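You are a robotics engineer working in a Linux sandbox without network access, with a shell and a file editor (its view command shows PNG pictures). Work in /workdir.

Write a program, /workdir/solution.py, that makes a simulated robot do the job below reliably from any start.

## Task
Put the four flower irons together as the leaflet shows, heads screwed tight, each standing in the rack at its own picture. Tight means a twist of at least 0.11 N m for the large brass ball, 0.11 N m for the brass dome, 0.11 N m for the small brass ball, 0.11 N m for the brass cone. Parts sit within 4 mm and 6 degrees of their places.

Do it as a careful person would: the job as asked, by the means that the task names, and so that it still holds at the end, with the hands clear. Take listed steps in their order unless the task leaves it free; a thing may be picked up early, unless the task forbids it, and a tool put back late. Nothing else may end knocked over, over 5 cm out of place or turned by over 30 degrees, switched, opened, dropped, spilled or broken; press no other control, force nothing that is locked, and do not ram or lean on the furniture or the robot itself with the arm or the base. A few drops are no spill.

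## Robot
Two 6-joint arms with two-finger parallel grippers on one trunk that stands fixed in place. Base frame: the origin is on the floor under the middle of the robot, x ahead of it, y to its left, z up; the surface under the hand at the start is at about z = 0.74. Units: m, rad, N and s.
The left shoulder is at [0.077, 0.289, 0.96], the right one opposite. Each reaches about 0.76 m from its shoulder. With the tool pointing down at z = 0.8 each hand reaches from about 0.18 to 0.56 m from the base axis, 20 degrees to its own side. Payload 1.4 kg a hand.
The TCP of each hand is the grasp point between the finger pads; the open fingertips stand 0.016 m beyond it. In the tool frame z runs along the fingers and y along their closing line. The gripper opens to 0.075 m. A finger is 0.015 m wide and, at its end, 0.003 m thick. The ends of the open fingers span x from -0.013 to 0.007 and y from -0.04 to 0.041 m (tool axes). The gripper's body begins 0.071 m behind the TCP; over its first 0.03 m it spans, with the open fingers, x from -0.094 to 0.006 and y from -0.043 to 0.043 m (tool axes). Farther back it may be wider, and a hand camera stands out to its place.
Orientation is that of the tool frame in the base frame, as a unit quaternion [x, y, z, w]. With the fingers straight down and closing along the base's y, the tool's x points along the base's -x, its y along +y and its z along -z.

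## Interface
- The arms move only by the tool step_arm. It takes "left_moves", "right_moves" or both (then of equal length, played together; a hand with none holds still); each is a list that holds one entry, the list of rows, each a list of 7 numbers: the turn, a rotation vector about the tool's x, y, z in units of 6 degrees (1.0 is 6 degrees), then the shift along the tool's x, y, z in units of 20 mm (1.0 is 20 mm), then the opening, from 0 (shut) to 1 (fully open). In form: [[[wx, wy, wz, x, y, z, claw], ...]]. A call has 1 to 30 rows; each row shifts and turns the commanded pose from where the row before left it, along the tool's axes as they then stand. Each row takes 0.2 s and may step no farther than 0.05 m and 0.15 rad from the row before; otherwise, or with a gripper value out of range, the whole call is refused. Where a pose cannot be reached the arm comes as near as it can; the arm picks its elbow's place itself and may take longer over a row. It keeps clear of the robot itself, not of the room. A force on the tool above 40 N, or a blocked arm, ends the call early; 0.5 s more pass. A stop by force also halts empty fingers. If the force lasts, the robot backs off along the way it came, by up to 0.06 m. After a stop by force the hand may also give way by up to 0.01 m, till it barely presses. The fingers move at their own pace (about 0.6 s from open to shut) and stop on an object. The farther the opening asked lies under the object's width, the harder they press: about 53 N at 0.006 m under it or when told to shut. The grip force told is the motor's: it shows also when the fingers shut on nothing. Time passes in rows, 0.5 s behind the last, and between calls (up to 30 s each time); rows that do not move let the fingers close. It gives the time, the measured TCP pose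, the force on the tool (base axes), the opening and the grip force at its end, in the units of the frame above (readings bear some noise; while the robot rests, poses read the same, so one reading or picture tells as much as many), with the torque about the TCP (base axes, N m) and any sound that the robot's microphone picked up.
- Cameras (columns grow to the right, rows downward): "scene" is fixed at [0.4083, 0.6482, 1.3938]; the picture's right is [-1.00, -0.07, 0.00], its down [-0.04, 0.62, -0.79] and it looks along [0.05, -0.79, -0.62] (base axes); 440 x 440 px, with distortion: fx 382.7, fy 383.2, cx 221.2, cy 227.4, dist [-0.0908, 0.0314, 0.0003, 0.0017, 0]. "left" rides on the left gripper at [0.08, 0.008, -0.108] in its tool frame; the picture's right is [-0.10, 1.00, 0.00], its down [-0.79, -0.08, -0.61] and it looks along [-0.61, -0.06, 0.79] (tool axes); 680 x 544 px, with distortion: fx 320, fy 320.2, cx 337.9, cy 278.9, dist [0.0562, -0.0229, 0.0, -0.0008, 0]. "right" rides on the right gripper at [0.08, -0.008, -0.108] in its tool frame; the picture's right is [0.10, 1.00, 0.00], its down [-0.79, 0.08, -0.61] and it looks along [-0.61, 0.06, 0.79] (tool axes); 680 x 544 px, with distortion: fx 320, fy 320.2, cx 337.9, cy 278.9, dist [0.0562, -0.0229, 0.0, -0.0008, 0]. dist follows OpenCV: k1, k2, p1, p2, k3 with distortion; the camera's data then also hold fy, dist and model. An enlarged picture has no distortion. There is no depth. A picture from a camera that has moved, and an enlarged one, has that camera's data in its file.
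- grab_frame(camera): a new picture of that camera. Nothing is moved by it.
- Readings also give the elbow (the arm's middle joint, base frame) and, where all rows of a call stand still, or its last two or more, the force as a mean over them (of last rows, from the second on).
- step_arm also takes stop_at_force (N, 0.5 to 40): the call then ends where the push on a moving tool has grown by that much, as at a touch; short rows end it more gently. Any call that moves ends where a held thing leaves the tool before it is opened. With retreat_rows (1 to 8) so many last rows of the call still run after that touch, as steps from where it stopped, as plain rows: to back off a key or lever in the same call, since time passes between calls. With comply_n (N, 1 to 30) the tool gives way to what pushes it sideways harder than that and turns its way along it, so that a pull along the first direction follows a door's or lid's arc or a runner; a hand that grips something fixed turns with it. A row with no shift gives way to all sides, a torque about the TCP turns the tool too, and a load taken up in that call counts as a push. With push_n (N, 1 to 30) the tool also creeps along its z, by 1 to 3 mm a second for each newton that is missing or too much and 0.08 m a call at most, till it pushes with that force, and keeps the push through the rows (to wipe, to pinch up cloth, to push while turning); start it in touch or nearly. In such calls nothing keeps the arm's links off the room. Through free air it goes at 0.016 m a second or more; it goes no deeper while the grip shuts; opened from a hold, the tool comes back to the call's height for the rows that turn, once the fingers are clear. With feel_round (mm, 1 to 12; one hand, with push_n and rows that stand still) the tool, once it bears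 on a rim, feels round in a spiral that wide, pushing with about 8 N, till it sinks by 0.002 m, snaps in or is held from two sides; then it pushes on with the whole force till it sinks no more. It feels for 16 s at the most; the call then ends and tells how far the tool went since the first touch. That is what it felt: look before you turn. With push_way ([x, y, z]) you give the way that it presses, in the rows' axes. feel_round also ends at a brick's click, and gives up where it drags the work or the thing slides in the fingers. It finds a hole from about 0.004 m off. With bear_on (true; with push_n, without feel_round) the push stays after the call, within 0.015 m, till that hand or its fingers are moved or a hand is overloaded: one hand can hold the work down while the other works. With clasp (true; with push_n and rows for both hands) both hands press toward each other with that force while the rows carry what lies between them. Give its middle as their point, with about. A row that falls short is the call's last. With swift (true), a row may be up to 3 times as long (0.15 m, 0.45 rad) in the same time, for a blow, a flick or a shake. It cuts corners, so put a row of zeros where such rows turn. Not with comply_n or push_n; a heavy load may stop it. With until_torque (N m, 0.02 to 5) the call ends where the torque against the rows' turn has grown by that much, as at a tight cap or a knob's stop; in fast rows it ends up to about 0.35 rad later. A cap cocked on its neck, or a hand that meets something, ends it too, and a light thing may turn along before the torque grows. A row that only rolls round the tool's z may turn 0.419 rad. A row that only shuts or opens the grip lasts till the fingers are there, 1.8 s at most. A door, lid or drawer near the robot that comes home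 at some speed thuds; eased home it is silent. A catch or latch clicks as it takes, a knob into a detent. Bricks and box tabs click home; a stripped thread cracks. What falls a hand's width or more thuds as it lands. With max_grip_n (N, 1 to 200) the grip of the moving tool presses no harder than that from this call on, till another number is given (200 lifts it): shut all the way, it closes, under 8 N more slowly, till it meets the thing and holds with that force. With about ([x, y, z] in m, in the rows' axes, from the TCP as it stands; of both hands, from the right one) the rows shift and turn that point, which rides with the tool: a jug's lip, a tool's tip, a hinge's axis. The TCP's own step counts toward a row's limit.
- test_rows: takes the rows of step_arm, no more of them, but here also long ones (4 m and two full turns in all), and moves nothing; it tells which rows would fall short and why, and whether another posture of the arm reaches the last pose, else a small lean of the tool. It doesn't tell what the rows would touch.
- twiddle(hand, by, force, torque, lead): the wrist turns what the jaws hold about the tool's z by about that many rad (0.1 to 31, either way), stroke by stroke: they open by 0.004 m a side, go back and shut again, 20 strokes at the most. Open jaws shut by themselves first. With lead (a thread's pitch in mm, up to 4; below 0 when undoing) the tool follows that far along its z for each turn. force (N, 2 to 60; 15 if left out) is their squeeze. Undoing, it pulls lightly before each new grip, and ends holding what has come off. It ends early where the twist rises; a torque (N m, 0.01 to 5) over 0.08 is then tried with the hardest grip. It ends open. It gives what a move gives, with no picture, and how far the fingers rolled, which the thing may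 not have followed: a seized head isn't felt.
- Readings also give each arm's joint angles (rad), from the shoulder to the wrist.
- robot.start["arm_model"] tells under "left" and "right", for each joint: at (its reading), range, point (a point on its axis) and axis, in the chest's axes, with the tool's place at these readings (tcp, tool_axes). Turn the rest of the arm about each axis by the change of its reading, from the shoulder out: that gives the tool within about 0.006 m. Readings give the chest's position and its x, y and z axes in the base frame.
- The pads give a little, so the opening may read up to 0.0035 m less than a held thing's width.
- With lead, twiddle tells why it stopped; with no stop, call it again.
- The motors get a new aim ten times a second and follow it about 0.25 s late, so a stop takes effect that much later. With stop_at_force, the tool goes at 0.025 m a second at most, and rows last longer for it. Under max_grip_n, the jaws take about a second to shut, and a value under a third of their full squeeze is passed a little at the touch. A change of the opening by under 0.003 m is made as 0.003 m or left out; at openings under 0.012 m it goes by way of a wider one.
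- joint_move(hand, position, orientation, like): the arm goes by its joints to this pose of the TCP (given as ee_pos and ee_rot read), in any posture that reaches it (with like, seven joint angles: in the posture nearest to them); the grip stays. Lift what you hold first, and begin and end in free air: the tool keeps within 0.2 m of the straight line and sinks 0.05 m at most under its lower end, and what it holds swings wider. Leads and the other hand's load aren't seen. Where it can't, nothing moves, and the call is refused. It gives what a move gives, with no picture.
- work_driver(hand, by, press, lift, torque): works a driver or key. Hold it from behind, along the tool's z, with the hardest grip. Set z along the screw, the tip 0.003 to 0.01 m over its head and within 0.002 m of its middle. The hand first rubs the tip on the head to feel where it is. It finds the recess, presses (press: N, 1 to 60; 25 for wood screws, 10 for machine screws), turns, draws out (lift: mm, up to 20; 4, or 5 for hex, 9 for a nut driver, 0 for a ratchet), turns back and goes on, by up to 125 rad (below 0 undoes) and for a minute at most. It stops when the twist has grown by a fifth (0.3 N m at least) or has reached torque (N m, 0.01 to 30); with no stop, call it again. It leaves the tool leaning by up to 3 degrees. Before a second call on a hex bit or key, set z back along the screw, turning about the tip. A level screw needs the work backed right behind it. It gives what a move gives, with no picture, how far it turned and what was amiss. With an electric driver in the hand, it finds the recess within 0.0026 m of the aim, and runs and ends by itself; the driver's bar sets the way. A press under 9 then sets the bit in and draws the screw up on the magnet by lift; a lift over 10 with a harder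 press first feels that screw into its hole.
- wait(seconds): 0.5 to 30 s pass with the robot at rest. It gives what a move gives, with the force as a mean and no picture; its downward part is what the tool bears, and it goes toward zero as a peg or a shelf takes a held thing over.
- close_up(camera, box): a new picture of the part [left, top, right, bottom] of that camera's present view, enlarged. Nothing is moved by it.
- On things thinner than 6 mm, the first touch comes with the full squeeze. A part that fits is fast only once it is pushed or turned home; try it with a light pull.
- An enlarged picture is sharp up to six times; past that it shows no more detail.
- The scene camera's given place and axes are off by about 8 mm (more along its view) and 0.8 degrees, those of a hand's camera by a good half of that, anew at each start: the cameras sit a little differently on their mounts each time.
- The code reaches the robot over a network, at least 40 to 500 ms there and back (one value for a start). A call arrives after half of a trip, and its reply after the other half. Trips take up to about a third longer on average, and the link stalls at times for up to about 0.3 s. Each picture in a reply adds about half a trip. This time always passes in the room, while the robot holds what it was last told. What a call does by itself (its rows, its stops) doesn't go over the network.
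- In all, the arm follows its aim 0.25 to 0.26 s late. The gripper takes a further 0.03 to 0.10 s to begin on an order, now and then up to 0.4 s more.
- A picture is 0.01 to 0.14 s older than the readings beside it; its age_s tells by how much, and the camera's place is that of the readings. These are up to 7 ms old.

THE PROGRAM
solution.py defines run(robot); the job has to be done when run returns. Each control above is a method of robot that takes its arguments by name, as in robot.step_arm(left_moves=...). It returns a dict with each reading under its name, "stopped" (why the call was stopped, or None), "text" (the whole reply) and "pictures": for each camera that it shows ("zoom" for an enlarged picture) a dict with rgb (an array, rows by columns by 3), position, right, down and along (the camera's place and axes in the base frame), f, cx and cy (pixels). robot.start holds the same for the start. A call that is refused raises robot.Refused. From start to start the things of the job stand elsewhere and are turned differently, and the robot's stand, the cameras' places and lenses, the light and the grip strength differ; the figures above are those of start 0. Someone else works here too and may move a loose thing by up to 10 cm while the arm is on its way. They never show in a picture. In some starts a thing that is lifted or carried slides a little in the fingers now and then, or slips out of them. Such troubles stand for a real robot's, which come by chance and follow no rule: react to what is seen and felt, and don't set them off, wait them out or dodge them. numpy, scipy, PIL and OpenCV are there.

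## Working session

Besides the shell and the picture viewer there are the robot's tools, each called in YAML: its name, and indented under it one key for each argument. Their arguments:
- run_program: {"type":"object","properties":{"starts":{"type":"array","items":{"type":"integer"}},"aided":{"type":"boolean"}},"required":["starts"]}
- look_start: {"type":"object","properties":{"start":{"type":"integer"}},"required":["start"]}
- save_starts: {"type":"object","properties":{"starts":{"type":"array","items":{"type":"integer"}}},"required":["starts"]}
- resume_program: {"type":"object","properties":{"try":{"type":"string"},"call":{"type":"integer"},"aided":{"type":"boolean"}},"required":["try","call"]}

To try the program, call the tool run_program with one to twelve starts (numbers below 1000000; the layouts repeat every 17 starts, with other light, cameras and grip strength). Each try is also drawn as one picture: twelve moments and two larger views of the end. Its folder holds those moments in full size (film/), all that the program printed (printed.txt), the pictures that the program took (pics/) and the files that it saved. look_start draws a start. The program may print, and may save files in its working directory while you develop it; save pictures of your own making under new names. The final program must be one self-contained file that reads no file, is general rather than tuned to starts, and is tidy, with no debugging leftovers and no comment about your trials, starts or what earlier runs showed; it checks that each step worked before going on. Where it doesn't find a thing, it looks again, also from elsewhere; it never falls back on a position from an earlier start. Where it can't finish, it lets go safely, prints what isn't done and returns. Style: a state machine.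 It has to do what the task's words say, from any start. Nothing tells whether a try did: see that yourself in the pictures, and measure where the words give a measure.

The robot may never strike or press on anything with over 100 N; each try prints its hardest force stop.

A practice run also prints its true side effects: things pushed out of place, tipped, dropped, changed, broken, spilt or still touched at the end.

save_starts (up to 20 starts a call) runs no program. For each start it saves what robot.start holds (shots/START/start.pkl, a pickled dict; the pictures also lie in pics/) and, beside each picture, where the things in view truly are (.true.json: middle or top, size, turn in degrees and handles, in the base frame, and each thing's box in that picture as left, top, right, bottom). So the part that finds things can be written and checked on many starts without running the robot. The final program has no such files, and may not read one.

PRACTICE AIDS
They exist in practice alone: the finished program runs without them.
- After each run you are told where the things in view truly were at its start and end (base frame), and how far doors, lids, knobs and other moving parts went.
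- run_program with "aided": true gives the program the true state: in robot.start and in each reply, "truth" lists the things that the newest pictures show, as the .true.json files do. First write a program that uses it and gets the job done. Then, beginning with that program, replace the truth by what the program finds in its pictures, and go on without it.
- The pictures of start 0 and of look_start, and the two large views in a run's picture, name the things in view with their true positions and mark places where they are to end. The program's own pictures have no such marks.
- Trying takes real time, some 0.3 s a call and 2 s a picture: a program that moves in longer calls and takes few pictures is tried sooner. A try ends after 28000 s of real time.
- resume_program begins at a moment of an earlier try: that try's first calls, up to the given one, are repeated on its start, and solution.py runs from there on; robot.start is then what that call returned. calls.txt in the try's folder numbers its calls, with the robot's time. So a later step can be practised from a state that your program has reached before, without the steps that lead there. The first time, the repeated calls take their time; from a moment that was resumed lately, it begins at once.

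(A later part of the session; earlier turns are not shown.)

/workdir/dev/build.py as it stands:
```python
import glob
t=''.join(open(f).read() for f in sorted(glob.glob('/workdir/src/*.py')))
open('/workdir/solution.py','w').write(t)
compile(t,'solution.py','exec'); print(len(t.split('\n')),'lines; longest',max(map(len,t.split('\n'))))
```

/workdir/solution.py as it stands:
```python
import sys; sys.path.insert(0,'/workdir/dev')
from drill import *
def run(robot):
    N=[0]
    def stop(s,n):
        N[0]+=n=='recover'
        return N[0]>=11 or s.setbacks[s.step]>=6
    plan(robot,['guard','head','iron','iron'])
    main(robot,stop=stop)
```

```bash
cd /workdir && grep "DRILL\|TROUBLE\|plan guard\|CHECK guard.*tilt [1-9][0-9]" runs/044_start64/log.txt | cut -c1-200 | head -20; grep -B9 -m1 "no longer" runs/044_start64/log.txt | cut -c1-150; echo; grep -B32 "does not get at" runs/044_start66/log.txt | grep -v "sup 0.[0-5]" | cut -c1-190; echo; grep -B14 "ball is no longer" runs/044_start72/log.txt | cut -c1-190;  grep -B16 "cannot reach" runs/044_start72/log.txt | cut -c1-190; ls runs/044_start64/*.pkl | tail -12
```

```text
   0    0.0 DRILL plan ['guard for the brass dome', 'setting the brass cone on', 'screwing the brass cone tight', 'screwing the large brass ball tight|back']
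 249  455.7   plan guard for the large brass ball left cost 1.7 guard mid [423.8   1.4 756.4] tilt 0 head 12 tool [422.2   4.  767. ] tilt 50 az -58 place None
 281  515.0   plan guard for the brass dome left cost 2.0 guard mid [ 409.6 -233.9  754.9] tilt 0 head -159 tool [ 407.9 -231.3  765.5] tilt 50 az -59 place None
 290  536.3 DRILL drop guard for the brass dome at [ 504.3 -138.6  922.9] tilt 0
 291  537.8 TROUBLE drill: dropped [('place', 167), ('mount', 128), ('travel', 250)]
 542  900.7 CHECK guard mid [ 559.9 -131.5  749.8] tilt 103 head 175 err [ 4.2 -0.9 -3.2] true tilt 91 yaw 84.0
 542  900.7   plan guard for the brass dome right cost 2.0 guard mid [ 397.5 -360.3  756. ] tilt 0 head -37 tool [ 394.6 -359.4  766.7] tilt 50 az -17 place None
 573  959.9   plan guard for the small brass ball right cost 2.0 guard mid [ 378.1 -285.3  757.4] tilt 1 head -61 tool [ 375.7 -284.9  768.5] tilt 39 az -10 place None
 614 1029.3   plan guard for the brass cone right cost 9.9 guard mid [ 559.9 -131.5  749.8] tilt 103 head 175 tool [ 545.3 -130.1  755.1] tilt 43 az -5 place None
 617 1034.4 TROUBLE the guard is no longer where it lay [('pick', 141)]
 810 1320.0 CHECK guard mid [ 556.2 -131.4  752.7] tilt 95 head -8 err [ 0.5 -0.8 -0.3] true tilt 91 yaw 84.0
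 810 1320.0   plan guard for the brass cone left cost inf guard mid [ 556.2 -131.4  752.7] tilt 95 head -8 tool [ 561.9 -132.2  748.8] tilt 145 az -8 place None
 810 1320.0 TROUBLE no grip brings the guard to its seat [('pick', 135)]
1068 1691.7 TROUBLE the part is not to be found [('choose', 124)]
1331 2056.1 CHECK guard mid [ 554.  -129.2  751.7] tilt 98 head 4 err [-1.8  1.3 -1.3] true tilt 91 yaw 84.0
1331 2056.1   plan guard for the brass cone left cost inf guard mid [ 554.  -129.2  751.7] tilt 98 head 4 tool [ 559.5 -128.8  747.5] tilt 142 az 4 place None
1331 2056.1 TROUBLE no grip brings the guard to its seat [('pick', 135)]
1525 2342.7 CHECK guard mid [ 554.5 -130.   751. ] tilt 99 head -1 err [-1.2  0.5 -2. ] true tilt 91 yaw 84.0
1525 2342.7   plan guard for the brass cone left cost inf guard mid [ 554.5 -130.   751. ] tilt 99 head -1 tool [ 559.9 -130.1  746.5] tilt 141 az -1 place None
1525 2342.7 TROUBLE no grip brings the guard to its seat [('pick', 135)]
 614 1029.3    sweep r 1 to [ 292.3 -358.1  991.4] miss [-2.4 -1.9 -1.4 -0.1  0.3 -0.1]
 614 1029.3   plan guard for the brass cone right cost 9.9 guard mid [ 559.9 -131.5  749.8] tilt 103 head 175 tool [ 545.3 -130.1  755.1] tilt 43 az -
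 614 1029.3 STATE pick | guard for the brass cone | real 934
 614 1029.3  > approach
 616 1034.4    sweep r 1 to [ 529.4 -130.3  789.3] miss [-2.3  1.7 -4.3 -0.1  0.1 -0.1]
 616 1034.4  > find_again
 617 1034.4     fit#715 r guard sup 0.00 seen 0.00 [0. 0. 0. 0. 0. 0.]
 617 1034.4     fit#716 r guard sup 0.00 seen 0.00 [0. 0. 0. 0. 0. 0.]
 617 1034.4     fit#717 r guard sup 0.00 seen 0.00 [0. 0. 0. 0. 0. 0.]
 617 1034.4 TROUBLE the guard is no longer where it lay [('pick', 141)]

 154  279.6     fit#98 l rack sup 0.64 seen 0.36 [-0.1  1.7 -0.2  0.1  0.3  0.1]
 155  279.6     fit#99 r handle sup 0.91 seen 0.74 [ 0.5  1.2 -0.3  0.4 -0.1  0. ]
 155  279.6     fit#100 r rack sup 0.93 seen 0.22 [-0.9  0.1 -0.3  0.3 -0.2  0.2]
 155  279.6   MEASURE [  0.5   0.2 -34.4] sd [0.2 0.3 0.3] tilt [-0.3 -0.3] true mid-axis [0.8 1. ] z 822.0 tilt 0 base tilt 0
 155  279.6 STATE choose | handle for the brass dome | real 232
 156  285.7    sweep l 1 to [292.  359.9 989.6] miss [-2.1  0.   0.4 -0.4 -0.   0.1]
 157  290.5    sweep r 1 to [ 289.9 -357.2  988.9] miss [ 0.3 -2.8  1.1 -0.4  0.  -0.5]
 157  290.5   plan handle for the small brass ball left cost 9.0 handle mid [454.8  54.1 758.1] tilt 91 head 4 tool [480.   57.6 767.9] tilt 11 az -114 place None
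 157  290.5 STATE pick | handle for the small brass ball | real 236
 157  290.5  > approach
 159  295.9    sweep l 1 to [482.5  66.7 803.5] miss [-0.5 -4.7 -1.  -0.4  0.4  0.2]
 159  295.9  > find_again
 160  295.9     fit#101 l handle sup 0.95 seen 0.87 [ 0.4 -2.6 -0.7 -0.   0.8  0.2]
 160  295.9     fit#102 l handle sup 0.95 seen 0.87 [-2.6 -0.1  2.  -0.2  2.  -1.2]
 160  295.9     fit#103 l handle sup 0.83 seen 0.83 [ 9.4 -1.3  3.2 -0.   0.5 -0.8]
 160  295.9  > approach
 162  302.0    sweep l 1 to [442.4  55.2 800.4] miss [ 1.8 -4.3  3.3 -0.5 -0.6  0.2]
 162  302.0  > find_again
 163  302.0     fit#104 l handle sup 0.96 seen 1.00 [-0.4 -0.2  1.1  0.1 -1.2  0.3]
 163  302.0     fit#105 l handle sup 0.95 seen 1.00 [-1.9 -1.4  3.6 -0.1  0.8 -0.9]
 163  302.0  > approach
 165  306.2    sweep l 1 to [481.9  60.1 804. ] miss [ 0.2 -0.5 -1.2 -0.2  0.3 -0. ]
 165  306.2  > find_again
 166  306.2     fit#107 l handle sup 0.97 seen 0.86 [ 0.2  0.9 -1.1 -0.1  1.  -0.1]
 166  306.2     fit#108 l handle sup 0.97 seen 0.86 [-2.3  0.4  1.7 -0.2  1.8 -1. ]
 166  306.2  > approach
 168  312.3    sweep l 1 to [443.6  55.4 799. ] miss [ 0.6 -3.7  4.5 -0.4 -0.9  0.2]
 168  312.3  > find_again
 169  312.3     fit#110 l handle sup 0.94 seen 1.00 [-0.5 -1.   1.2  0.1 -1.   0.1]
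 169  312.3     fit#111 l handle sup 0.94 seen 1.00 [-1.7  0.9  3.5 -0.1  0.8 -0.9]
 169  312.3 TROUBLE the hand does not get at the handle [('pick', 153)]

 422  762.0    sweep l 3 to [342.6  65.8 792.7] miss [-0.1 -0.1 -1.3  0.5 -0.2 -0.4]
 423  762.0     fit#287 l large brass ball sup 1.00 seen 0.66 [0.  0.  0.1 0.  0.  0. ]
 423  762.0    in hand foot [-10.1  -0.   27.9] slant 29.9 side -0.0
 424  765.0     glide l want [ -0.1  -0.2 -23.4   0.5  -0.2  -0.4] miss [ 0.7 -0.4 -1.  -0.1 -0.1  0. ] F [-2.1  3.6  1. ]
 424  765.0    settle l [ 0.7 -0.4 -1.  -0.1 -0.1  0. ] -> [ 0.7 -0.4 -1.  -0.1 -0.1  0. ] F [-2.1  3.6  1. ] T [-0.09  0.08  0.06] w 30.9
 424  765.0  > release
 427  769.7     glide l want [ -6.4 -11.2  32.6   0.    0.    0. ] miss [ 0.5 -2.7  0.1 -0.6 -0.   0.1] F [-0.7  0.1 -1.5]
 427  769.7 STATE choose | setting the large brass ball on | real 650
 428  774.4    sweep l 1 to [290.4 359.7 990.1] miss [-0.5  0.3 -0.1 -0.3 -0.   0.4]
 428  774.4   plan setting the large brass ball on left cost 0.6 large brass ball mid [344.3  70.5 762.2] tilt 0 head -58 tool [342.9  71.7 769.9] tilt 40 az -40 place None
 428  774.4 STATE pick | setting the large brass ball on | real 653
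 428  774.4  > approach
 430  780.3    sweep l 2 to [329.1  83.1 803.1] miss [ 0.8 -0.5 -2.6  0.1 -0.1 -0.3]
 430  780.3  > find_again
 431  780.3 TROUBLE the large brass ball is no longer where it lay [('pick', 141)]
 474  853.4  > line_up
 475  853.4     fit#316 l large brass ball sup 0.51 seen 0.80 [ 0.5 -0.2  0.  -0.2 -0.2  0. ]
 475  853.4     fit#317 l large brass ball sup 0.55 seen 0.79 [-1.4  0.5  0.4  6.8 19.7 -0.1]
 475  853.4     fit#318 l large brass ball sup 0.55 seen 0.79 [-1.4  0.5  0.4  6.8 19.7 -0.1]
 475  853.4    in hand foot [27.5  0.2  8.1] slant 84.3 side -0.5
 475  853.4     fit#319 l guard sup 0.95 seen 0.52 [ 1.  -0.8  0.9  0.   0.1  0. ]
 476  853.4     fit#320 r large brass ball sup 0.00 seen 0.00 [0. 0. 0. 0. 0. 0.]
 476  853.4   MEASURE [-10.8   0.9  28.5] sd [4.7 4.3 4.3] tilt [ -6.5 -19.6] true mid-axis [-5. -1.] z 941.0 tilt 46 base tilt 0
 477  857.8     nudge l want [  1.1   2.4 -11.1  -6.5 -19.6   0. ] got [  0.9   1.9 -11.2  -6.3 -19.6  -0. ] F [ 0.4 -0.1 -0.8]
 478  857.8     fit#321 l large brass ball sup 0.56 seen 0.76 [ 0.1 -0.1  0.1 -0.  -0.2 -0. ]
 478  857.8     fit#322 l large brass ball sup 0.92 seen 0.77 [-2.7  0.9  0.2  8.9 24.7  0.1]
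 478  857.8    in hand foot [26.3  0.2 -4.3] slant 110.5 side -0.7
 478  857.8     fit#323 l guard sup 0.96 seen 0.48 [ 0.8 -1.9  1.1  0.4  0.7  0. ]
 479  857.8     fit#324 r large brass ball sup 0.92 seen 0.48 [-0.5  1.3 -0.2 -0.6 -0.1  0.3]
 479  857.8     fit#325 r guard sup 0.99 seen 0.91 [-0.8  1.4  0.1 -0.   0.5  0. ]
 479  857.8   MEASURE [-9.9  4.3 19.7] sd [0.1 0.1 0.1] tilt [ -8.8 -24.5] true mid-axis [-1.  1.] z 931.0 tilt 26 base tilt 0
 479  857.8 TROUBLE the left hand cannot reach there [('place', 167), ('mount', 131), ('lead_in', 95), ('line_up', 88), ('nudge', 157), ('readings_for', 138)]
runs/044_start64/s0612_choose.pkl
runs/044_start64/s0617_recover.pkl
runs/044_start64/s0810_choose.pkl
runs/044_start64/s0810_recover.pkl
runs/044_start64/s1068_choose.pkl
runs/044_start64/s1068_recover.pkl
runs/044_start64/s1331_choose.pkl
runs/044_start64/s1331_recover.pkl
runs/044_start64/s1525_choose.pkl
runs/044_start64/s1525_recover.pkl
runs/044_start64/s1709_choose.pkl
runs/044_start64/s1709_recover.pkl
```

```bash
cd /workdir && ls src dev runs | head -120 && wc -l src/*.py && python3 dev/build.py
```

```text
dev:
__pycache__
build.py
colours.py
drill.py
ed.py
errfit.py
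errfit2.py
errfit3.py
exp.py
exp0.py
harness.py
kin.py
last_dev_solution.py
lg.py
lg.sh
lib.py
mont.py
old_src
ortho.py
plot.py
pnp0.py
r_ident.py
reach.py
refine.py
sfm.py
sol_dev.py
sol_drill.py
solution_037.py
src.py
src_bak_034
src_bak_036
src_bak_039
t_body.py
t_cal.py
t_cand.py
t_dome.py
t_fing.py
t_fric.py
t_fric2.py
t_hand.py
t_ident.py
t_inrack.py
t_inrack2.py
t_lean.py
t_lens.py
t_map.py
t_merit.py
t_miss.py
t_plan.py
t_probe.py
t_prof.py
t_prof2.py
t_rack.py
t_rack2.py
t_rackin.py
t_reach2.py
t_reach3.py
t_station.py
t_stops.py
t_top.py
t_why.py
t_x.py

runs:
002_start10
003_start14
004_start0
005_start0
006_start0
006_start5
007_start0
007_start5
008_start2
008_start5
009_start2
009_start5
010_start5
011_start5
012_start5
013_start5
014_start5
015_start5
016_start5
017_start5
018_start5
019_start5
020_start5
021_start5
022_start5
023_start5
024_start0
025_start0
025_start1
025_start2
025_start3
025_start4
025_start6
026_start0
026_start3
027_start0
027_start3
028_start3
029_start3
030_start3
031_start3
032_start3
033_start21
033_start23
034_start21
034_start23
035_start18
035_start23
035_start29
035_start32
036_start18
036_start23
036_start24
036_start25
036_start26
   236 src/a_geometry.py
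   549 src/b_vision.py
    67 src/c_parts.py
   121 src/d_calibration.py
   228 src/e_arm.py
   291 src/f_space.py
   433 src/g_finding.py
   152 src/h_planning.py
   309 src/i_handling.py
   209 src/j_job.py
  2595 total
2596 lines; longest 120
```

```bash
cd /workdir && cat src/h*.py
```

```text
# ---------------------------------------------------------------- planning grips

class Seat:
    """Where a part belongs: a point of a thing and its depth under the mouth.

    The mouth catches the part from some way aside, and holds it once it is some way inside.
    """

    def __init__(self, bearer, point, depth=0.0, catch=2.1 * MM, inside=3.5 * MM):
        self.bearer, self.point, self.depth = bearer, np.array(point, float), depth
        self.mouth, self.catch, self.inside = self.point + UP * depth, catch, inside

    @staticmethod
    def in_rack(rack, hole):
        return Seat(rack, [Rack.HOLES_X[hole], 0, Rack.FLOOR], Rack.TOP - Rack.FLOOR, 3 * MM, 5.5 * MM)

    @staticmethod
    def on_shaft(handle, shape):
        height = Handle.SHOULDER if shape is GUARD else Handle.THREAD_START
        return Seat(handle, UP * height, HANDLE.length - height)

    @property
    def pose(self):
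        return self.bearer.pose @ Pose(p=self.point)

    @property
    def occupant(self):
        return next((thing for thing in self.bearer.riders if norm(thing.offset.p - self.point) < 0.01), None)


class Move:
    """A tool pose at which an arm takes a thing or, with a place for it, lets go of it."""

    def __init__(self, cost, arm, thing, tool, place=None):
        self.cost, self.arm, self.thing, self.tool, self.place = cost, arm, thing, tool, place


def backed(tool, far=0.035):
    """Where the hand comes from to take a part, and goes when it has let go."""
    return tool.shifted(far * unit(0.4 * UP - tool.axis))


def distance(tools, tool):
    """How unlike one tool pose these are; a tenth of a metre counts as much as a radian."""
    turn = np.arccos(np.clip(((tools.R * tool.R).sum((-2, -1)) - 1) / 2, -1, 1))
    return 6 * turn + 60 * np.linalg.norm(tools.p - tool.p, axis=-1)


class Planner:
    """Chooses arms and grips that bring a kind of part to a seat, with stops on the table if need be."""

    HOVER, STOP, DIRECT = 0.022, 6, 10

    def __init__(self, bench, shape, grips, seat, failures):
        """After each failure, which is the move that was tried, gaps may be narrower and that move is shunned."""
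        self.bench, self.shape, self.grips, self.seat, self.failures = bench, shape, grips, seat, failures
        self.earlier = len(failures)

    def spaces(self, without):
        return [Space(self.bench, arm, [*without, *self.bench.arms]) for arm in self.bench.arms]

    def rate(self, space, tools, depth=0.0, grace=0):
        """The cost of each tool pose (ways by turns), from which the hand must lift the part or back away.

        With grace the limits are a little wider, since a part never lies in the fingers quite as planned.
        """
        cost = np.full(tools.p.shape[:-1], np.inf)
        way, turn = np.nonzero(np.abs(tools.R[..., 2, 1]) < 0.35)
        tools, shut, wide = tools[way, turn], self.grips.width, self.grips.opening
        poses = stack([tools, tools, backed(tools), tools.shifted(UP * (depth + self.HOVER))])
        q, room = space.arm.errors.solve(poses)
        keep, gap = np.flatnonzero(room.min(0) > 0.05 - 0.015 * grace), np.ones(len(way))
        for readings, width in zip(q, (wide, shut, wide, shut)):
            gap[keep] = np.minimum(gap[keep], space.clearance(readings[keep], width, far=0.015))
            keep = keep[gap[keep] > -min(2 + 1.5 * grace + len(self.failures), 5) * MM]
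        cost[way[keep], turn[keep]] = (0.12 / room.min(0)[keep] + 2.5 * np.exp(-gap[keep] / (4 * MM))
                                       + q[0, keep, 4:] ** 2 @ [0.8, 0.15] + 3 * np.abs(tools.R[keep, 2, 1]))
        for move in self.failures:
            cost[way, turn] += 3 * (distance(tools, move.tool) < 2.5)
        return cost

    def seating(self, space, tools, grace=0):
        """The cost of tool poses at the seat, where a head must not hide its own neck from the hand's camera."""
        steep = -unit(self.seat.pose.p + UP * self.shape.length / 2 - (tools @ space.arm.lens).p)[..., 2]
        hides = 200 * np.maximum(steep - 0.78, 0) * (self.shape in HEADS)
        return self.rate(space, tools, self.seat.depth, grace) + hides

    def stops(self, without):
        """Poses on bare parts of the table in which the part could be left for a new grip."""
        table, others = self.bench.table, [thing for thing in self.bench.things if thing not in without]
        free = (self.bench.heights() == 0) & ~table.under(others, 0.01)
        room, inside = (cv2.distanceTransform(np.uint8(mask), cv2.DIST_L2, 3) * Table.CELL
                        for mask in (free, cv2.dilate(table.proven, np.ones((1, 41)))))
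        central = 0.1 - np.abs(table.cells) @ [0.03, 0.08, 0]
        merit = (room > 0.025) * (inside > 0.02) * (np.minimum(room, 0.06) + central)
        for _ in range(10):
            place = table.cells[np.unravel_index(merit.argmax(), merit.shape)]
            if merit.max() <= 0:
                return
            merit[np.linalg.norm(table.cells - place, axis=2) < 0.08] = 0
            for tilt in self.shape.rests[:3]:
                for bearing in np.arange(0, 360, 45 if tilt else 360) * DEG:
                    pose = self.shape.resting(place, tilt, bearing)
                    if room[table.index(pose.at(self.shape.skin))].min() > 0.007:
                        yield pose

    def places(self, spaces, stops):
        """For the seat and these stops: the costs by arm and way to grip, and the cost from there to the seat."""
        costs = np.array([[rate(space, pose @ self.grips.tools).min(1) for space in spaces]
                          for pose, rate in [(self.seat.pose, self.seating), *((stop, self.rate) for stop in stops)]])
        steps = np.array([(costs + cost + self.grips.cost).min((1, 2)) for cost in costs]) + self.STOP
        return costs, dijkstra(steps, indices=0)

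    def take(self, thing, near, direct):
        spaces, tools = self.spaces([thing]), thing.pose @ self.grips.tools
        here = np.array([self.rate(space, tools, self.seat.depth if thing.bearer else 0) for space in spaces])
        if near:
            here += np.minimum(distance(backed(tools), near.pose), 3)
            here[1 - self.bench.arms.index(near)] += 3
        costs, onward = self.places(spaces, [] if direct or np.isinf(here).all() else self.stops(thing.family()))
        total = here + ((costs + onward[:, None, None]).min(0) + self.grips.cost)[..., None]
        side, way, turn = np.unravel_index(total.argmin(), total.shape)
        return Move(total.min(), self.bench.arms[side], thing, tools[way, turn])

    def taking(self, things, near=None):
        """The best way to take one of these things toward the seat; a hand that is near is preferred as it stands."""
        moves = [self.take(thing, near, True) for thing in things]
        if min(move.cost for move in moves) > self.DIRECT + 2 * bool(near):
            moves += [self.take(thing, near, False) for thing in things if not thing.bearer]
        return min(moves, key=lambda move: move.cost)

    def leaving(self, arm, to_seat):
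        """The best place and tool pose for what an arm holds, as it lies in the fingers; no place means the seat.

        A single part that has failed twice at the seat is rather put down, to be looked at and taken anew.
        """
        thing = arm.load
        spaces = self.spaces(thing.family())
        space, turns = spaces[self.bench.arms.index(arm)], np.arange(0, 360, 5) * DEG
        held = Pose(spin(2, turns[None]), np.zeros((1, len(turns), 3))) @ thing.offset.inv()
        cost = self.seating(space, self.seat.pose @ held, 1)[0]
        cost += 0 if thing.riders else 9 * (len(self.failures) - self.earlier)
        move = Move(cost.min() if to_seat else np.inf, arm, thing, (self.seat.pose @ held)[0, cost.argmin()])
        if move.cost > self.DIRECT + self.STOP:
            stops = list(self.stops(thing.family()))
            for pose, rest in zip(stops, np.minimum(self.places(spaces, stops)[1][1:], 100)):
                cost = self.rate(space, pose @ held)[0] + rest
                if cost.min() < move.cost:
                    move = Move(cost.min(), arm, thing, (pose @ held)[0, cost.argmin()], pose)
        return move
```

```bash
cd /workdir && cat src/j*.py
```

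```text
# ---------------------------------------------------------------- the job

class State(Enum):
    CALIBRATE = auto()
    SURVEY = auto()
    CHOOSE = auto()
    PICK = auto()
    SCREW = auto()
    PLACE = auto()
    INSPECT = auto()
    RECOVER = auto()
    LET_GO = auto()
    DONE = auto()


class Job:
    """The state machine. Each state is a method that returns the next state; trouble leads to RECOVER."""

    ATTEMPTS = 8

    def __init__(self, robot):
        self.bench = Bench(robot)
        self.finder = Finder(self.bench)
        self.handling = Handling(self.finder)
        self.step, self.setbacks, self.failures = "set up", Counter(), defaultdict(list)
        self.planner = self.move = self.lost_at = None
        self.calibrated = self.inspected = False

    def run(self, state=State.CALIBRATE):
        while state is not State.DONE:
            try:
                state = getattr(self, state.name.lower())()
            except (Trouble, ValueError, cv2.error) as trouble:
                print(f"{self.step}: {trouble}")
                self.setbacks[self.step] += 1
                self.inspected = False
                if state in (State.PICK, State.PLACE):
                    self.failures[self.step].append(self.move)
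                if state is State.LET_GO:
                    break
                state = State.RECOVER if self.setbacks[self.step] < self.ATTEMPTS else State.LET_GO
        print("Not done: " + "; ".join(self.undone()) if self.undone() else "All four irons stand in the rack.")

    @property
    def carrier(self):
        return next((arm for arm in self.bench.arms if arm.load), None)

    def holes(self):
        return [Seat.in_rack(self.bench.rack, hole) for hole in range(len(HEADS))]

    def lose(self, thing):
        """Have a thing searched for anew, beginning where it was last."""
        self.lost_at = thing.middle
        self.bench.forget(thing)

    def doubt_all(self):
        """A part that stays missing may have been taken for another: have all loose parts searched for anew."""
        for thing in [thing for thing in self.bench.things if not thing.bearer and thing is not self.bench.rack]:
            self.bench.forget(thing)
        self.lost_at = None

    def undone(self):
        if not self.calibrated:
            return ["everything"]
        faults = []
        for hole, shape in zip(self.holes(), HEADS):
            iron = hole.occupant
            if not iron:
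                faults.append(f"no iron stands at the picture of the {shape.name}")
            elif not Seat.on_shaft(iron, GUARD).occupant:
                faults.append(f"the iron for the {shape.name} has no guard")
            elif not (iron.head and iron.head.tight):
                faults.append(f"the {shape.name} is not screwed tight")
        return faults

    def next_step(self):
        """The leaflet's first open step: its name, the things that could serve, their grips and their seat."""
        holes = self.holes()
        for shape in (HANDLE, GUARD):
            seats = holes if shape is HANDLE else [Seat.on_shaft(hole.occupant, GUARD) for hole in holes]
            parts = [thing for thing in self.bench.all_of(shape) if not thing.bearer]
            empty = [seat for seat in seats if not seat.occupant]
            if empty:
                seat = max(empty, key=lambda one: sum(norm(one.pose.p - part.middle) for part in parts))
                return f"{shape.name} for the {HEADS[seats.index(seat)].name}", parts, shape.grips, seat
        for hole, shape in zip(holes, HEADS):
            iron = hole.occupant
            if not iron.head:
                return f"setting the {shape.name} on", self.bench.all_of(shape), shape.grips, Seat.on_shaft(iron, shape)
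            if not iron.head.tight:
                return f"screwing the {shape.name} tight", [iron], IRON_GRIPS, hole
        return None

    def calibrate(self):
        bench = self.bench
        self.finder.locate_rack()
        votes = 0
        for arm in bench.arms:
            bench.park(bench.other(arm))
            votes += self.finder.calibrate(arm)
        if votes < 0:
            bench.calibration.turn_rack()
            bench.rack.put(None, bench.calibration.rack())
        self.calibrated = True
        return State.SURVEY

    def survey(self):
        if self.bench.rack.riders and {HANDLE, GUARD} <= set(self.finder.missing()):
            self.finder.find_iron(self.lost_at)
        self.finder.survey(self.lost_at)
        return State.CHOOSE

    def choose(self):
        for arm in self.bench.arms:
            self.bench.park(arm)
        step = self.next_step()
        if not step:
            return State.DONE if self.inspected else State.INSPECT
        self.step, things, grips, seat = step
        if not things:
            self.doubt_all()
            raise Trouble("the part is not to be found")
        self.planner = Planner(self.bench, things[0].shape, grips, seat, self.failures[self.step])
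        self.move, self.inspected = self.planner.taking(things), False
        return State.PICK

    def pick(self):
        move, grips = self.move, self.planner.grips
        for _ in range(4):
            arm, thing = move.arm, move.thing
            if np.isinf(move.cost):
                self.lose(thing)
                raise Trouble(f"no grip brings the {thing.shape.name} to its seat")
            self.handling.approach(move, grips)
            pose = self.finder.find_again(arm, thing)
            if not thing.bearer:
                if not pose:
                    self.lose(thing)
                    raise Trouble(f"the {thing.shape.name} is no longer where it lay")
                self.finder.note(thing, pose)
                move = self.move = self.planner.taking([thing], arm)
            elif not pose:
                raise Trouble("the iron is no longer where it stood")
            tool = move.tool.shifted(flat(pose.at(thing.shape.middle) - thing.middle))
            miss = backed(tool).minus(arm.pose)
            if move.arm is arm and np.isfinite(move.cost) and norm(miss[:3]) < 0.02 and norm(miss[3:]) < 16 * DEG:
                depth = self.planner.seat.depth if thing.bearer else 0
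                self.handling.grasp(arm, thing, pose, tool, grips)
                self.handling.lift(arm, depth + Planner.HOVER)
                return State.SCREW if grips is IRON_GRIPS else State.PLACE
        raise Trouble(f"the hand does not get at the {move.thing.shape.name}")

    def screw(self):
        Screwing(self.finder, self.carrier).run()
        return State.PLACE

    def place(self):
        move = self.move = self.planner.leaving(self.carrier, self.planner.seat.bearer in self.bench.things)
        if np.isinf(move.cost):
            raise Trouble(f"there is no place for the {move.thing.shape.name}")
        if move.place:
            self.handling.set_down(move)
            self.setbacks[self.step] += 1
        else:
            self.handling.mount(move, self.planner.seat)
        return State.CHOOSE if self.setbacks[self.step] < self.ATTEMPTS else State.LET_GO

    def inspect(self):
        """Check the rack and all that should be in it; search for what turns out to be missing."""
        self.finder.check_rack()
        for hole, shape in zip(self.holes(), HEADS):
            if self.finder.check_seat(hole, HANDLE):
                self.finder.check_iron(hole.occupant, shape)
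        self.inspected = True
        if self.carrier:
            head = self.carrier.load.head
            topped = head and self.finder.check_seat(Seat.on_shaft(head.bearer, head.shape), head.shape)
            return State.SCREW if self.planner.grips is IRON_GRIPS and topped else State.PLACE
        return State.SURVEY if self.finder.missing() else State.CHOOSE

    def recover(self):
        self.bench.regain()
        for arm in sorted(self.bench.arms, key=lambda one: bool(one.load)):
            if arm.load:
                arm.shut(arm.load.shape.grips.force)
                if not arm.holds(arm.load.shape.grips.width):
                    self.lose(arm.load)
            self.handling.withdraw(arm)
        return State.INSPECT if self.calibrated else State.CALIBRATE

    def let_go(self):
        """Give up: leave what is held on the table, and take the hands away."""
        self.recover()
        if self.carrier:
            arm, move = self.carrier, self.planner.leaving(self.carrier, False)
            if np.isfinite(move.cost):
                self.handling.set_down(move)
            else:
                self.handling.lower(arm, arm.load.ends[:, 2].min() - TABLE_Z)
                self.handling.release(arm, None, arm.load.pose)
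        for arm in self.bench.arms:
            self.bench.park(arm)
        return State.DONE


def run(robot):
    Job(robot).run()
```

```bash
cd /workdir && cat src/i*.py
```

```text
# ---------------------------------------------------------------- handling parts

class Handling:
    """Takes parts, puts them down and leads them into their seats."""

    def __init__(self, finder):
        self.finder, self.bench = finder, finder.bench

    def approach(self, move, grips):
        self.bench.park(self.bench.other(move.arm))
        move.arm.open(grips.opening)
        self.bench.travel(move.arm, backed(move.tool))

    def grasp(self, arm, thing, pose, tool, grips):
        """Shut the fingers on a thing that was seen at this pose."""
        arm.glide(tool)
        if arm.settle(tool) > 4 * MM:
            raise Trouble(f"the fingers do not get round the {thing.shape.name}")
        held = arm.pose.inv() @ pose
        arm.shut(grips.force)
        if not arm.holds(grips.width):
            raise Trouble(f"the fingers missed the {thing.shape.name}")
        thing.put(arm, arm.pose @ along(held.p * [1, 0, 1], held.axis * [1, 0, 1]))
        arm.weight = sum(part.shape.weight for part in thing.family())

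    def lift(self, arm, height):
        goal = arm.pose.shifted(UP * height)
        arm.glide(goal, 0.004)
        if arm.settle(goal, 5 * MM) > 8 * MM:
            raise Trouble(f"the {arm.load.shape.name} does not come free")
        self.finder.in_hand(arm)

    def release(self, arm, bearer, pose):
        """Let what bears the load take its weight, open the fingers and draw them back."""
        thing = arm.load
        arm.bear(0)
        arm.open(thing.shape.grips.opening)
        thing.put(bearer, pose)
        self.back_off(arm, 0.035)

    @staticmethod
    def back_off(arm, far):
        """Draw the open fingers back as usual or, at the end of the arm's range, straight back or up."""
        tool = arm.pose
        arm.glide(max(backed(tool, far), tool.shifted(-far * tool.axis), tool.shifted(far * UP), key=arm.reaches))

    def set_down(self, move):
        arm, thing = move.arm, move.thing
        self.bench.park(self.bench.other(arm))
        self.bench.travel(arm, move.tool.shifted(UP * Planner.HOVER))
        self.finder.in_hand(arm)
        pose = move.tool @ thing.offset
        goal = move.tool.shifted(UP * (TABLE_Z - pose.p[2] - thing.shape.lowest(angle_between(pose.axis, UP))))
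        arm.glide(goal, 0.004)
        arm.settle(goal, 2 * MM, 2)
        self.release(arm, None, thing.pose)

    def watch(self, arm, thing, seat):
        """Bring the free hand's camera to where it sees the seat's mouth across the carrying hand's view."""
        mouth, carrier = seat.bearer.pose.at(seat.mouth), thing.bearer
        own = unit(flat(mouth - (carrier.pose @ carrier.lens).p))
        slope = 0.65 if seat.bearer is self.bench.rack else 0.3

        def worth(cameras):
            way = mouth - cameras.p
            across = np.abs(unit(way * [1, 1, 0]) @ np.cross(UP, own))
            return (3 * across - 6 * np.maximum(np.linalg.norm(way, axis=1), 0.22) - 2 * np.abs(unit(way)[:, 2] + slope)
                    + 0.4 * arm.sees(cameras, thing.ends)[:, 1])

        in_rack = seat.bearer is self.bench.rack
        self.bench.go_look(arm, worth, np.array([thing.pose.p, mouth, mouth + UP * (0.05 if in_rack else -0.06)]),
                           thing.family() + ([seat.bearer] if in_rack else seat.bearer.family()))

    def line_up(self, arm, seat):
        """Bring the carried part's foot just over the mouth, in measured steps; gives its offset from the mouth."""
        for share in np.linspace(0.5, 1, 12):
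            offset, _, tilt = self.finder.measure(arm.load, seat)
            height, far = offset[2], offset[2] > 11 * MM
            if not far and norm(offset[:2]) < share * seat.catch:
                return offset
            if height < 0.8 * MM:
                arm.nudge(arm.pose.shifted(UP * (7 * MM - height)))
            else:
                level = max(height - 11 * MM, 6 * MM) if far else max(height - 2 * MM, 3.5 * MM)
                upright = rot(tilt * (norm(tilt) > (1.5 if far else 4) * DEG))
                arm.nudge(arm.pose.turned(upright, arm.load.pose.p).shifted(UP * level - offset))
        raise Trouble(f"the {arm.load.shape.name} does not come over its seat")

    def lead_in(self, arm, seat):
        """Lower the foot into the mouth and give its height there. On the rim it sticks, and is lifted to go aside."""
        deep = min(seat.depth + 2 * MM, seat.inside + 3 * MM)
        for _ in range(3):
            offset, push = self.line_up(arm, seat), deep
            arm.nudge(arm.pose.shifted(-UP * push - offset))
            for left in range(6, -1, -1):
                offset = self.finder.measure(arm.load, seat)[0]
                aside, height = norm(offset[:2]), offset[2]
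                if height < -seat.inside and aside < 4 * MM or height < 2 * MM - seat.depth and aside < 1.6 * MM:
                    return height
                if aside > 4 * MM or not left:
                    break
                if (aside < 1.3 * MM or height < -4.3 * MM) and push < deep + 8 * MM:
                    arm.nudge(arm.pose.shifted(-UP * 5 * MM - flat(offset)))
                    push += 5 * MM
                else:
                    arm.nudge(arm.pose.shifted(UP * (push + 4 * MM) - 0.8 * flat(offset)))
                    arm.nudge(arm.pose.shifted(-UP * (deep + 4 * MM)))
                    push = deep
            arm.nudge(arm.pose.shifted(UP * (push + 9 * MM)))
        raise Trouble(f"the {arm.load.shape.name} does not find its seat")

    @staticmethod
    def lower(arm, way):
        """Let the load down this far, or till it rests on something."""
        command, bottom = arm.pose.p[2], arm.pose.p[2] - way
        while arm.pose.p[2] > bottom + 3 * MM:
            step = min(arm.pose.p[2] - bottom, 15 * MM)
            arm.nudge(arm.pose.shifted(-UP * step))
            command -= step
            if arm.pose.p[2] - command > 10 * MM:
                return arm.nudge(arm.pose.shifted(UP * (arm.pose.p[2] - command - 5 * MM)))

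    def mount(self, move, seat):
        arm, thing, other = move.arm, move.thing, self.bench.other(move.arm)
        self.bench.park(other)
        self.bench.travel(arm, move.tool.shifted(UP * (seat.depth + Planner.HOVER)))
        self.finder.in_hand(arm)
        self.watch(other, thing, seat)
        height = self.lead_in(arm, seat)
        self.lower(arm, height + seat.depth)
        self.release(arm, seat.bearer, seat.pose)
        offset, doubt, _ = self.finder.measure(thing, seat)
        miss = offset + UP * seat.depth
        if miss @ np.linalg.solve(doubt + np.eye(3) * MM ** 2, miss) > 12:
            raise Trouble(f"the {thing.shape.name} is not in its seat")

    def withdraw(self, arm):
        """After trouble: let go of all but a load, and get the hand into free air."""
        if not arm.load:
            arm.weight = 0.0
            arm.open(max(arm.claw * Arm.OPEN, arm.width + 0.014 * (arm.claw == 0)))
        for _ in range(4):
            if Space(self.bench, arm).clearance(arm.q[None], arm.width, loaded=True)[0] > 0.01:
                return
            if not arm.load:
                self.back_off(arm, 0.025)
            elif arm.reaches(arm.pose.shifted(UP * 0.02)):
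                arm.glide(arm.pose.shifted(UP * 0.02), 0.005)


class Screwing:
    """One hand holds an iron up over the table while the other turns its head tight.

    A twisted handle swings square to the fingers that pinch it, so it is leant that way first, and back after.
    """

    SQUARE, CARRY, TIP, SWING = 91 * DEG, 67 * DEG, 12 * DEG, np.array([35, -115]) * DEG
    LIGHT, FREE_RUN = 15, 6 * np.pi
    FRICTION, RESISTS, TIGHT = 0.02, 0.06, 0.16

    def __init__(self, finder, holder):
        self.finder, self.bench, self.holder, self.iron = finder, finder.bench, holder, holder.load
        self.screwer, self.head = self.bench.other(holder), holder.load.head
        self.width = self.head.shape.grips.width
        self.firm = 0.75 / self.width
        self.spot = self.stance = None

    def hold_up(self):
        side = self.screwer.side
        foot = np.array([0.34, 0.06 * side, 0.79])
        lean = rot(11 * DEG * np.cross(UP, unit(flat(self.screwer.chain.base - foot))))
        tool = Pose(lean @ spin(2, 48 * DEG * side), foot) @ IRON_GRIPS.tools[1, 0]
        tools = stack([tool.shifted(UP * rise) for rise in (0, 0.008, 0.016, 0.024)])
        self.bench.park(self.screwer)
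        gaps = Space(self.bench, self.holder).clearance(self.holder.errors.solve(tools)[0], self.holder.width, True)
        self.bench.travel(self.holder, tools[np.minimum(gaps, 0.018).argmax()])
        self.holder.shut(200)

    def slant(self):
        return angle_between(self.holder.pose.axis, -self.iron.pose.axis)

    def expect(self, place=None):
        """Take the head's axes from the holding hand: x away from that hand, z along the iron."""
        self.finder.in_hand(self.holder)
        axis = self.iron.pose.axis
        ahead = unit(np.cross(self.holder.pose.R[:, 1], axis))
        self.spot = Pose(np.c_[ahead, np.cross(axis, ahead), axis], self.head.pose.p if place is None else place)

    def look(self, doubt):
        """Find the head as the screwing hand's camera has it."""
        shape = self.head.shape
        picture = self.screwer.zoom(self.spot.at([shape.middle]), 0.035 + 2 * doubt)
        for slack in (doubt, 2.5 * doubt):
            found = fit(shape, self.spot, spread(slack, 0.5 * DEG), [picture], tries=3000)
            if found.seen > 0.4:
                self.spot = self.spot.shifted(found.pose.at(shape.middle) - self.spot.at(shape.middle))
                return
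        raise Trouble(f"the {shape.name} is not seen on its iron")

    def crank(self, spot, stance):
        """The screwing hand's pose: turned about the iron, tipped away from the other hand, raised over the head."""
        turn, tip, rise = stance
        return (spot @ Pose(spin(1, tip), UP * (self.head.shape.band + rise))
                @ Pose(hand_axes(turn * self.screwer.side, 0), -7 * MM * UP))

    def swing(self, end, turn, tip=0.0, rise=0.0, pace=0.13):
        """Carry the screwing hand to a new stance, as the head goes from its spot to an end."""
        stances = np.linspace(self.stance, (turn, tip, rise), 30)
        self.screwer.follow([self.crank(self.spot.towards(end, share), stance)
                             for share, stance in zip(np.linspace(0, 1, 30), stances)], 0.01, pace)
        self.stance = stances[-1]

    def pinch(self, force):
        self.look(2.5 * MM)
        self.screwer.settle(self.crank(self.spot, self.stance), 1.2 * MM, 2)
        self.screwer.shut(force)
        if not self.screwer.holds(self.width):
            raise Trouble(f"the fingers missed the {self.head.shape.name}")

    def lean(self, slant, force):
        """Swing the iron in the holding hand's loosened fingers to this slant, by its head."""
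        pivot = self.spot.at(self.head.pose.local(self.holder.pose.at([0, 0, 0.012])) * UP)
        end = self.spot.turned(rot(self.spot.R[:, 1] * (slant - self.slant())), pivot)
        self.pinch(force)
        self.holder.shut(12)
        self.swing(end.shifted(-end.axis * MM), 0, self.TIP, pace=0.05)
        self.screwer.settle(self.crank(end, self.stance), 1.5 * MM, 3)
        self.holder.shut(200)
        self.iron.put(self.holder, self.iron.pose.turned(end.R @ self.spot.R.T, self.holder.pose.at([0, 0, 0.012])))
        self.screwer.open(self.width + 0.02)
        self.spot = end

    def torque(self):
        """The torque between the two hands about the iron's axis, less what the wrist's friction adds to it."""
        torque = np.array(self.screwer.reading("torque")) - self.holder.reading("torque")
        return torque @ self.spot.axis / 2 - self.FRICTION

    def twist(self):
        """The twist that the head bears; where it seems to resist, as the mean of some further readings."""
        if self.torque() < self.RESISTS:
            return self.torque()
        torques = []
        for _ in range(4):
            self.bench.link.call("wait", seconds=0.5)
            torques.append(self.torque())
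        return np.mean(torques)

    def stroke(self, line, force):
        """Turn the head on, in steps that shorten toward its seat, till it is tight or slips; gives the last twist."""
        turn, last = self.SWING[::self.screwer.side]
        self.swing(self.spot, turn)
        self.pinch(force)
        if norm(line.local(self.spot.p)[:2]) > 9 * MM:
            raise Trouble("the iron has slid in the fingers")
        step, twist, resisted = 10 * DEG, 0.0, 0
        while abs(last - turn) > DEG and twist < self.TIGHT and resisted < 5:
            step = min(step if self.head.turned > self.FREE_RUN else 75 * DEG, abs(last - turn))
            turn, end = turn - step * self.screwer.side, line.shifted(line.axis * line.local(self.spot.p)[2])
            self.head.turned += step
            self.swing(end, turn)
            self.spot, twist = end, self.twist()
            resisted += twist > self.RESISTS
            step = (10 if twist > self.RESISTS else 30) * DEG
        self.screwer.open(self.width + 0.02)
        return twist

    def turn_tight(self):
        """Screw the head on with a light grip, then tighten it with a grip that slips before the thread suffers."""
        self.look(2.5 * MM)
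        line, force = self.spot, self.LIGHT
        for _ in range(24):
            force = max(force, self.firm) if self.head.turned > self.FREE_RUN else force
            twist = self.stroke(line, force)
            if twist >= self.TIGHT:
                self.head.tight, self.head.offset = True, Pose(p=UP * Handle.THREAD_END)
                return self.swing(self.spot, 0, self.TIP)
            if twist > self.RESISTS:
                force *= 1.15
        raise Trouble(f"the {self.head.shape.name} does not come tight")

    def reach_head(self):
        """Bring the screwing hand's open fingers round the head, from above."""
        self.expect()
        tip = self.TIP * (self.slant() < 80 * DEG)
        self.stance = (-70 * DEG, tip, 0.045)
        self.screwer.open(self.width + 0.02)
        self.bench.travel(self.screwer, self.crank(self.spot, self.stance))
        self.look(5 * MM)
        self.swing(self.spot, 0, tip, 0.025)
        self.look(3 * MM)
        self.swing(self.spot, 0, self.TIP)

    def run(self):
        if self.head.tight and abs(self.slant() - self.CARRY) < 8 * DEG:
            return
        self.hold_up()
        self.reach_head()
        if not self.head.tight:
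            if abs(self.slant() - self.SQUARE) > 6 * DEG:
                self.lean(self.SQUARE, self.LIGHT)
                self.expect(self.spot.p)
            self.turn_tight()
            self.expect(self.spot.p)
        self.lean(self.CARRY, self.firm)
        self.swing(self.spot, 0, self.TIP, 0.045)
        self.holder.shut(HANDLE.grips.force)
        self.finder.in_hand(self.holder)
```

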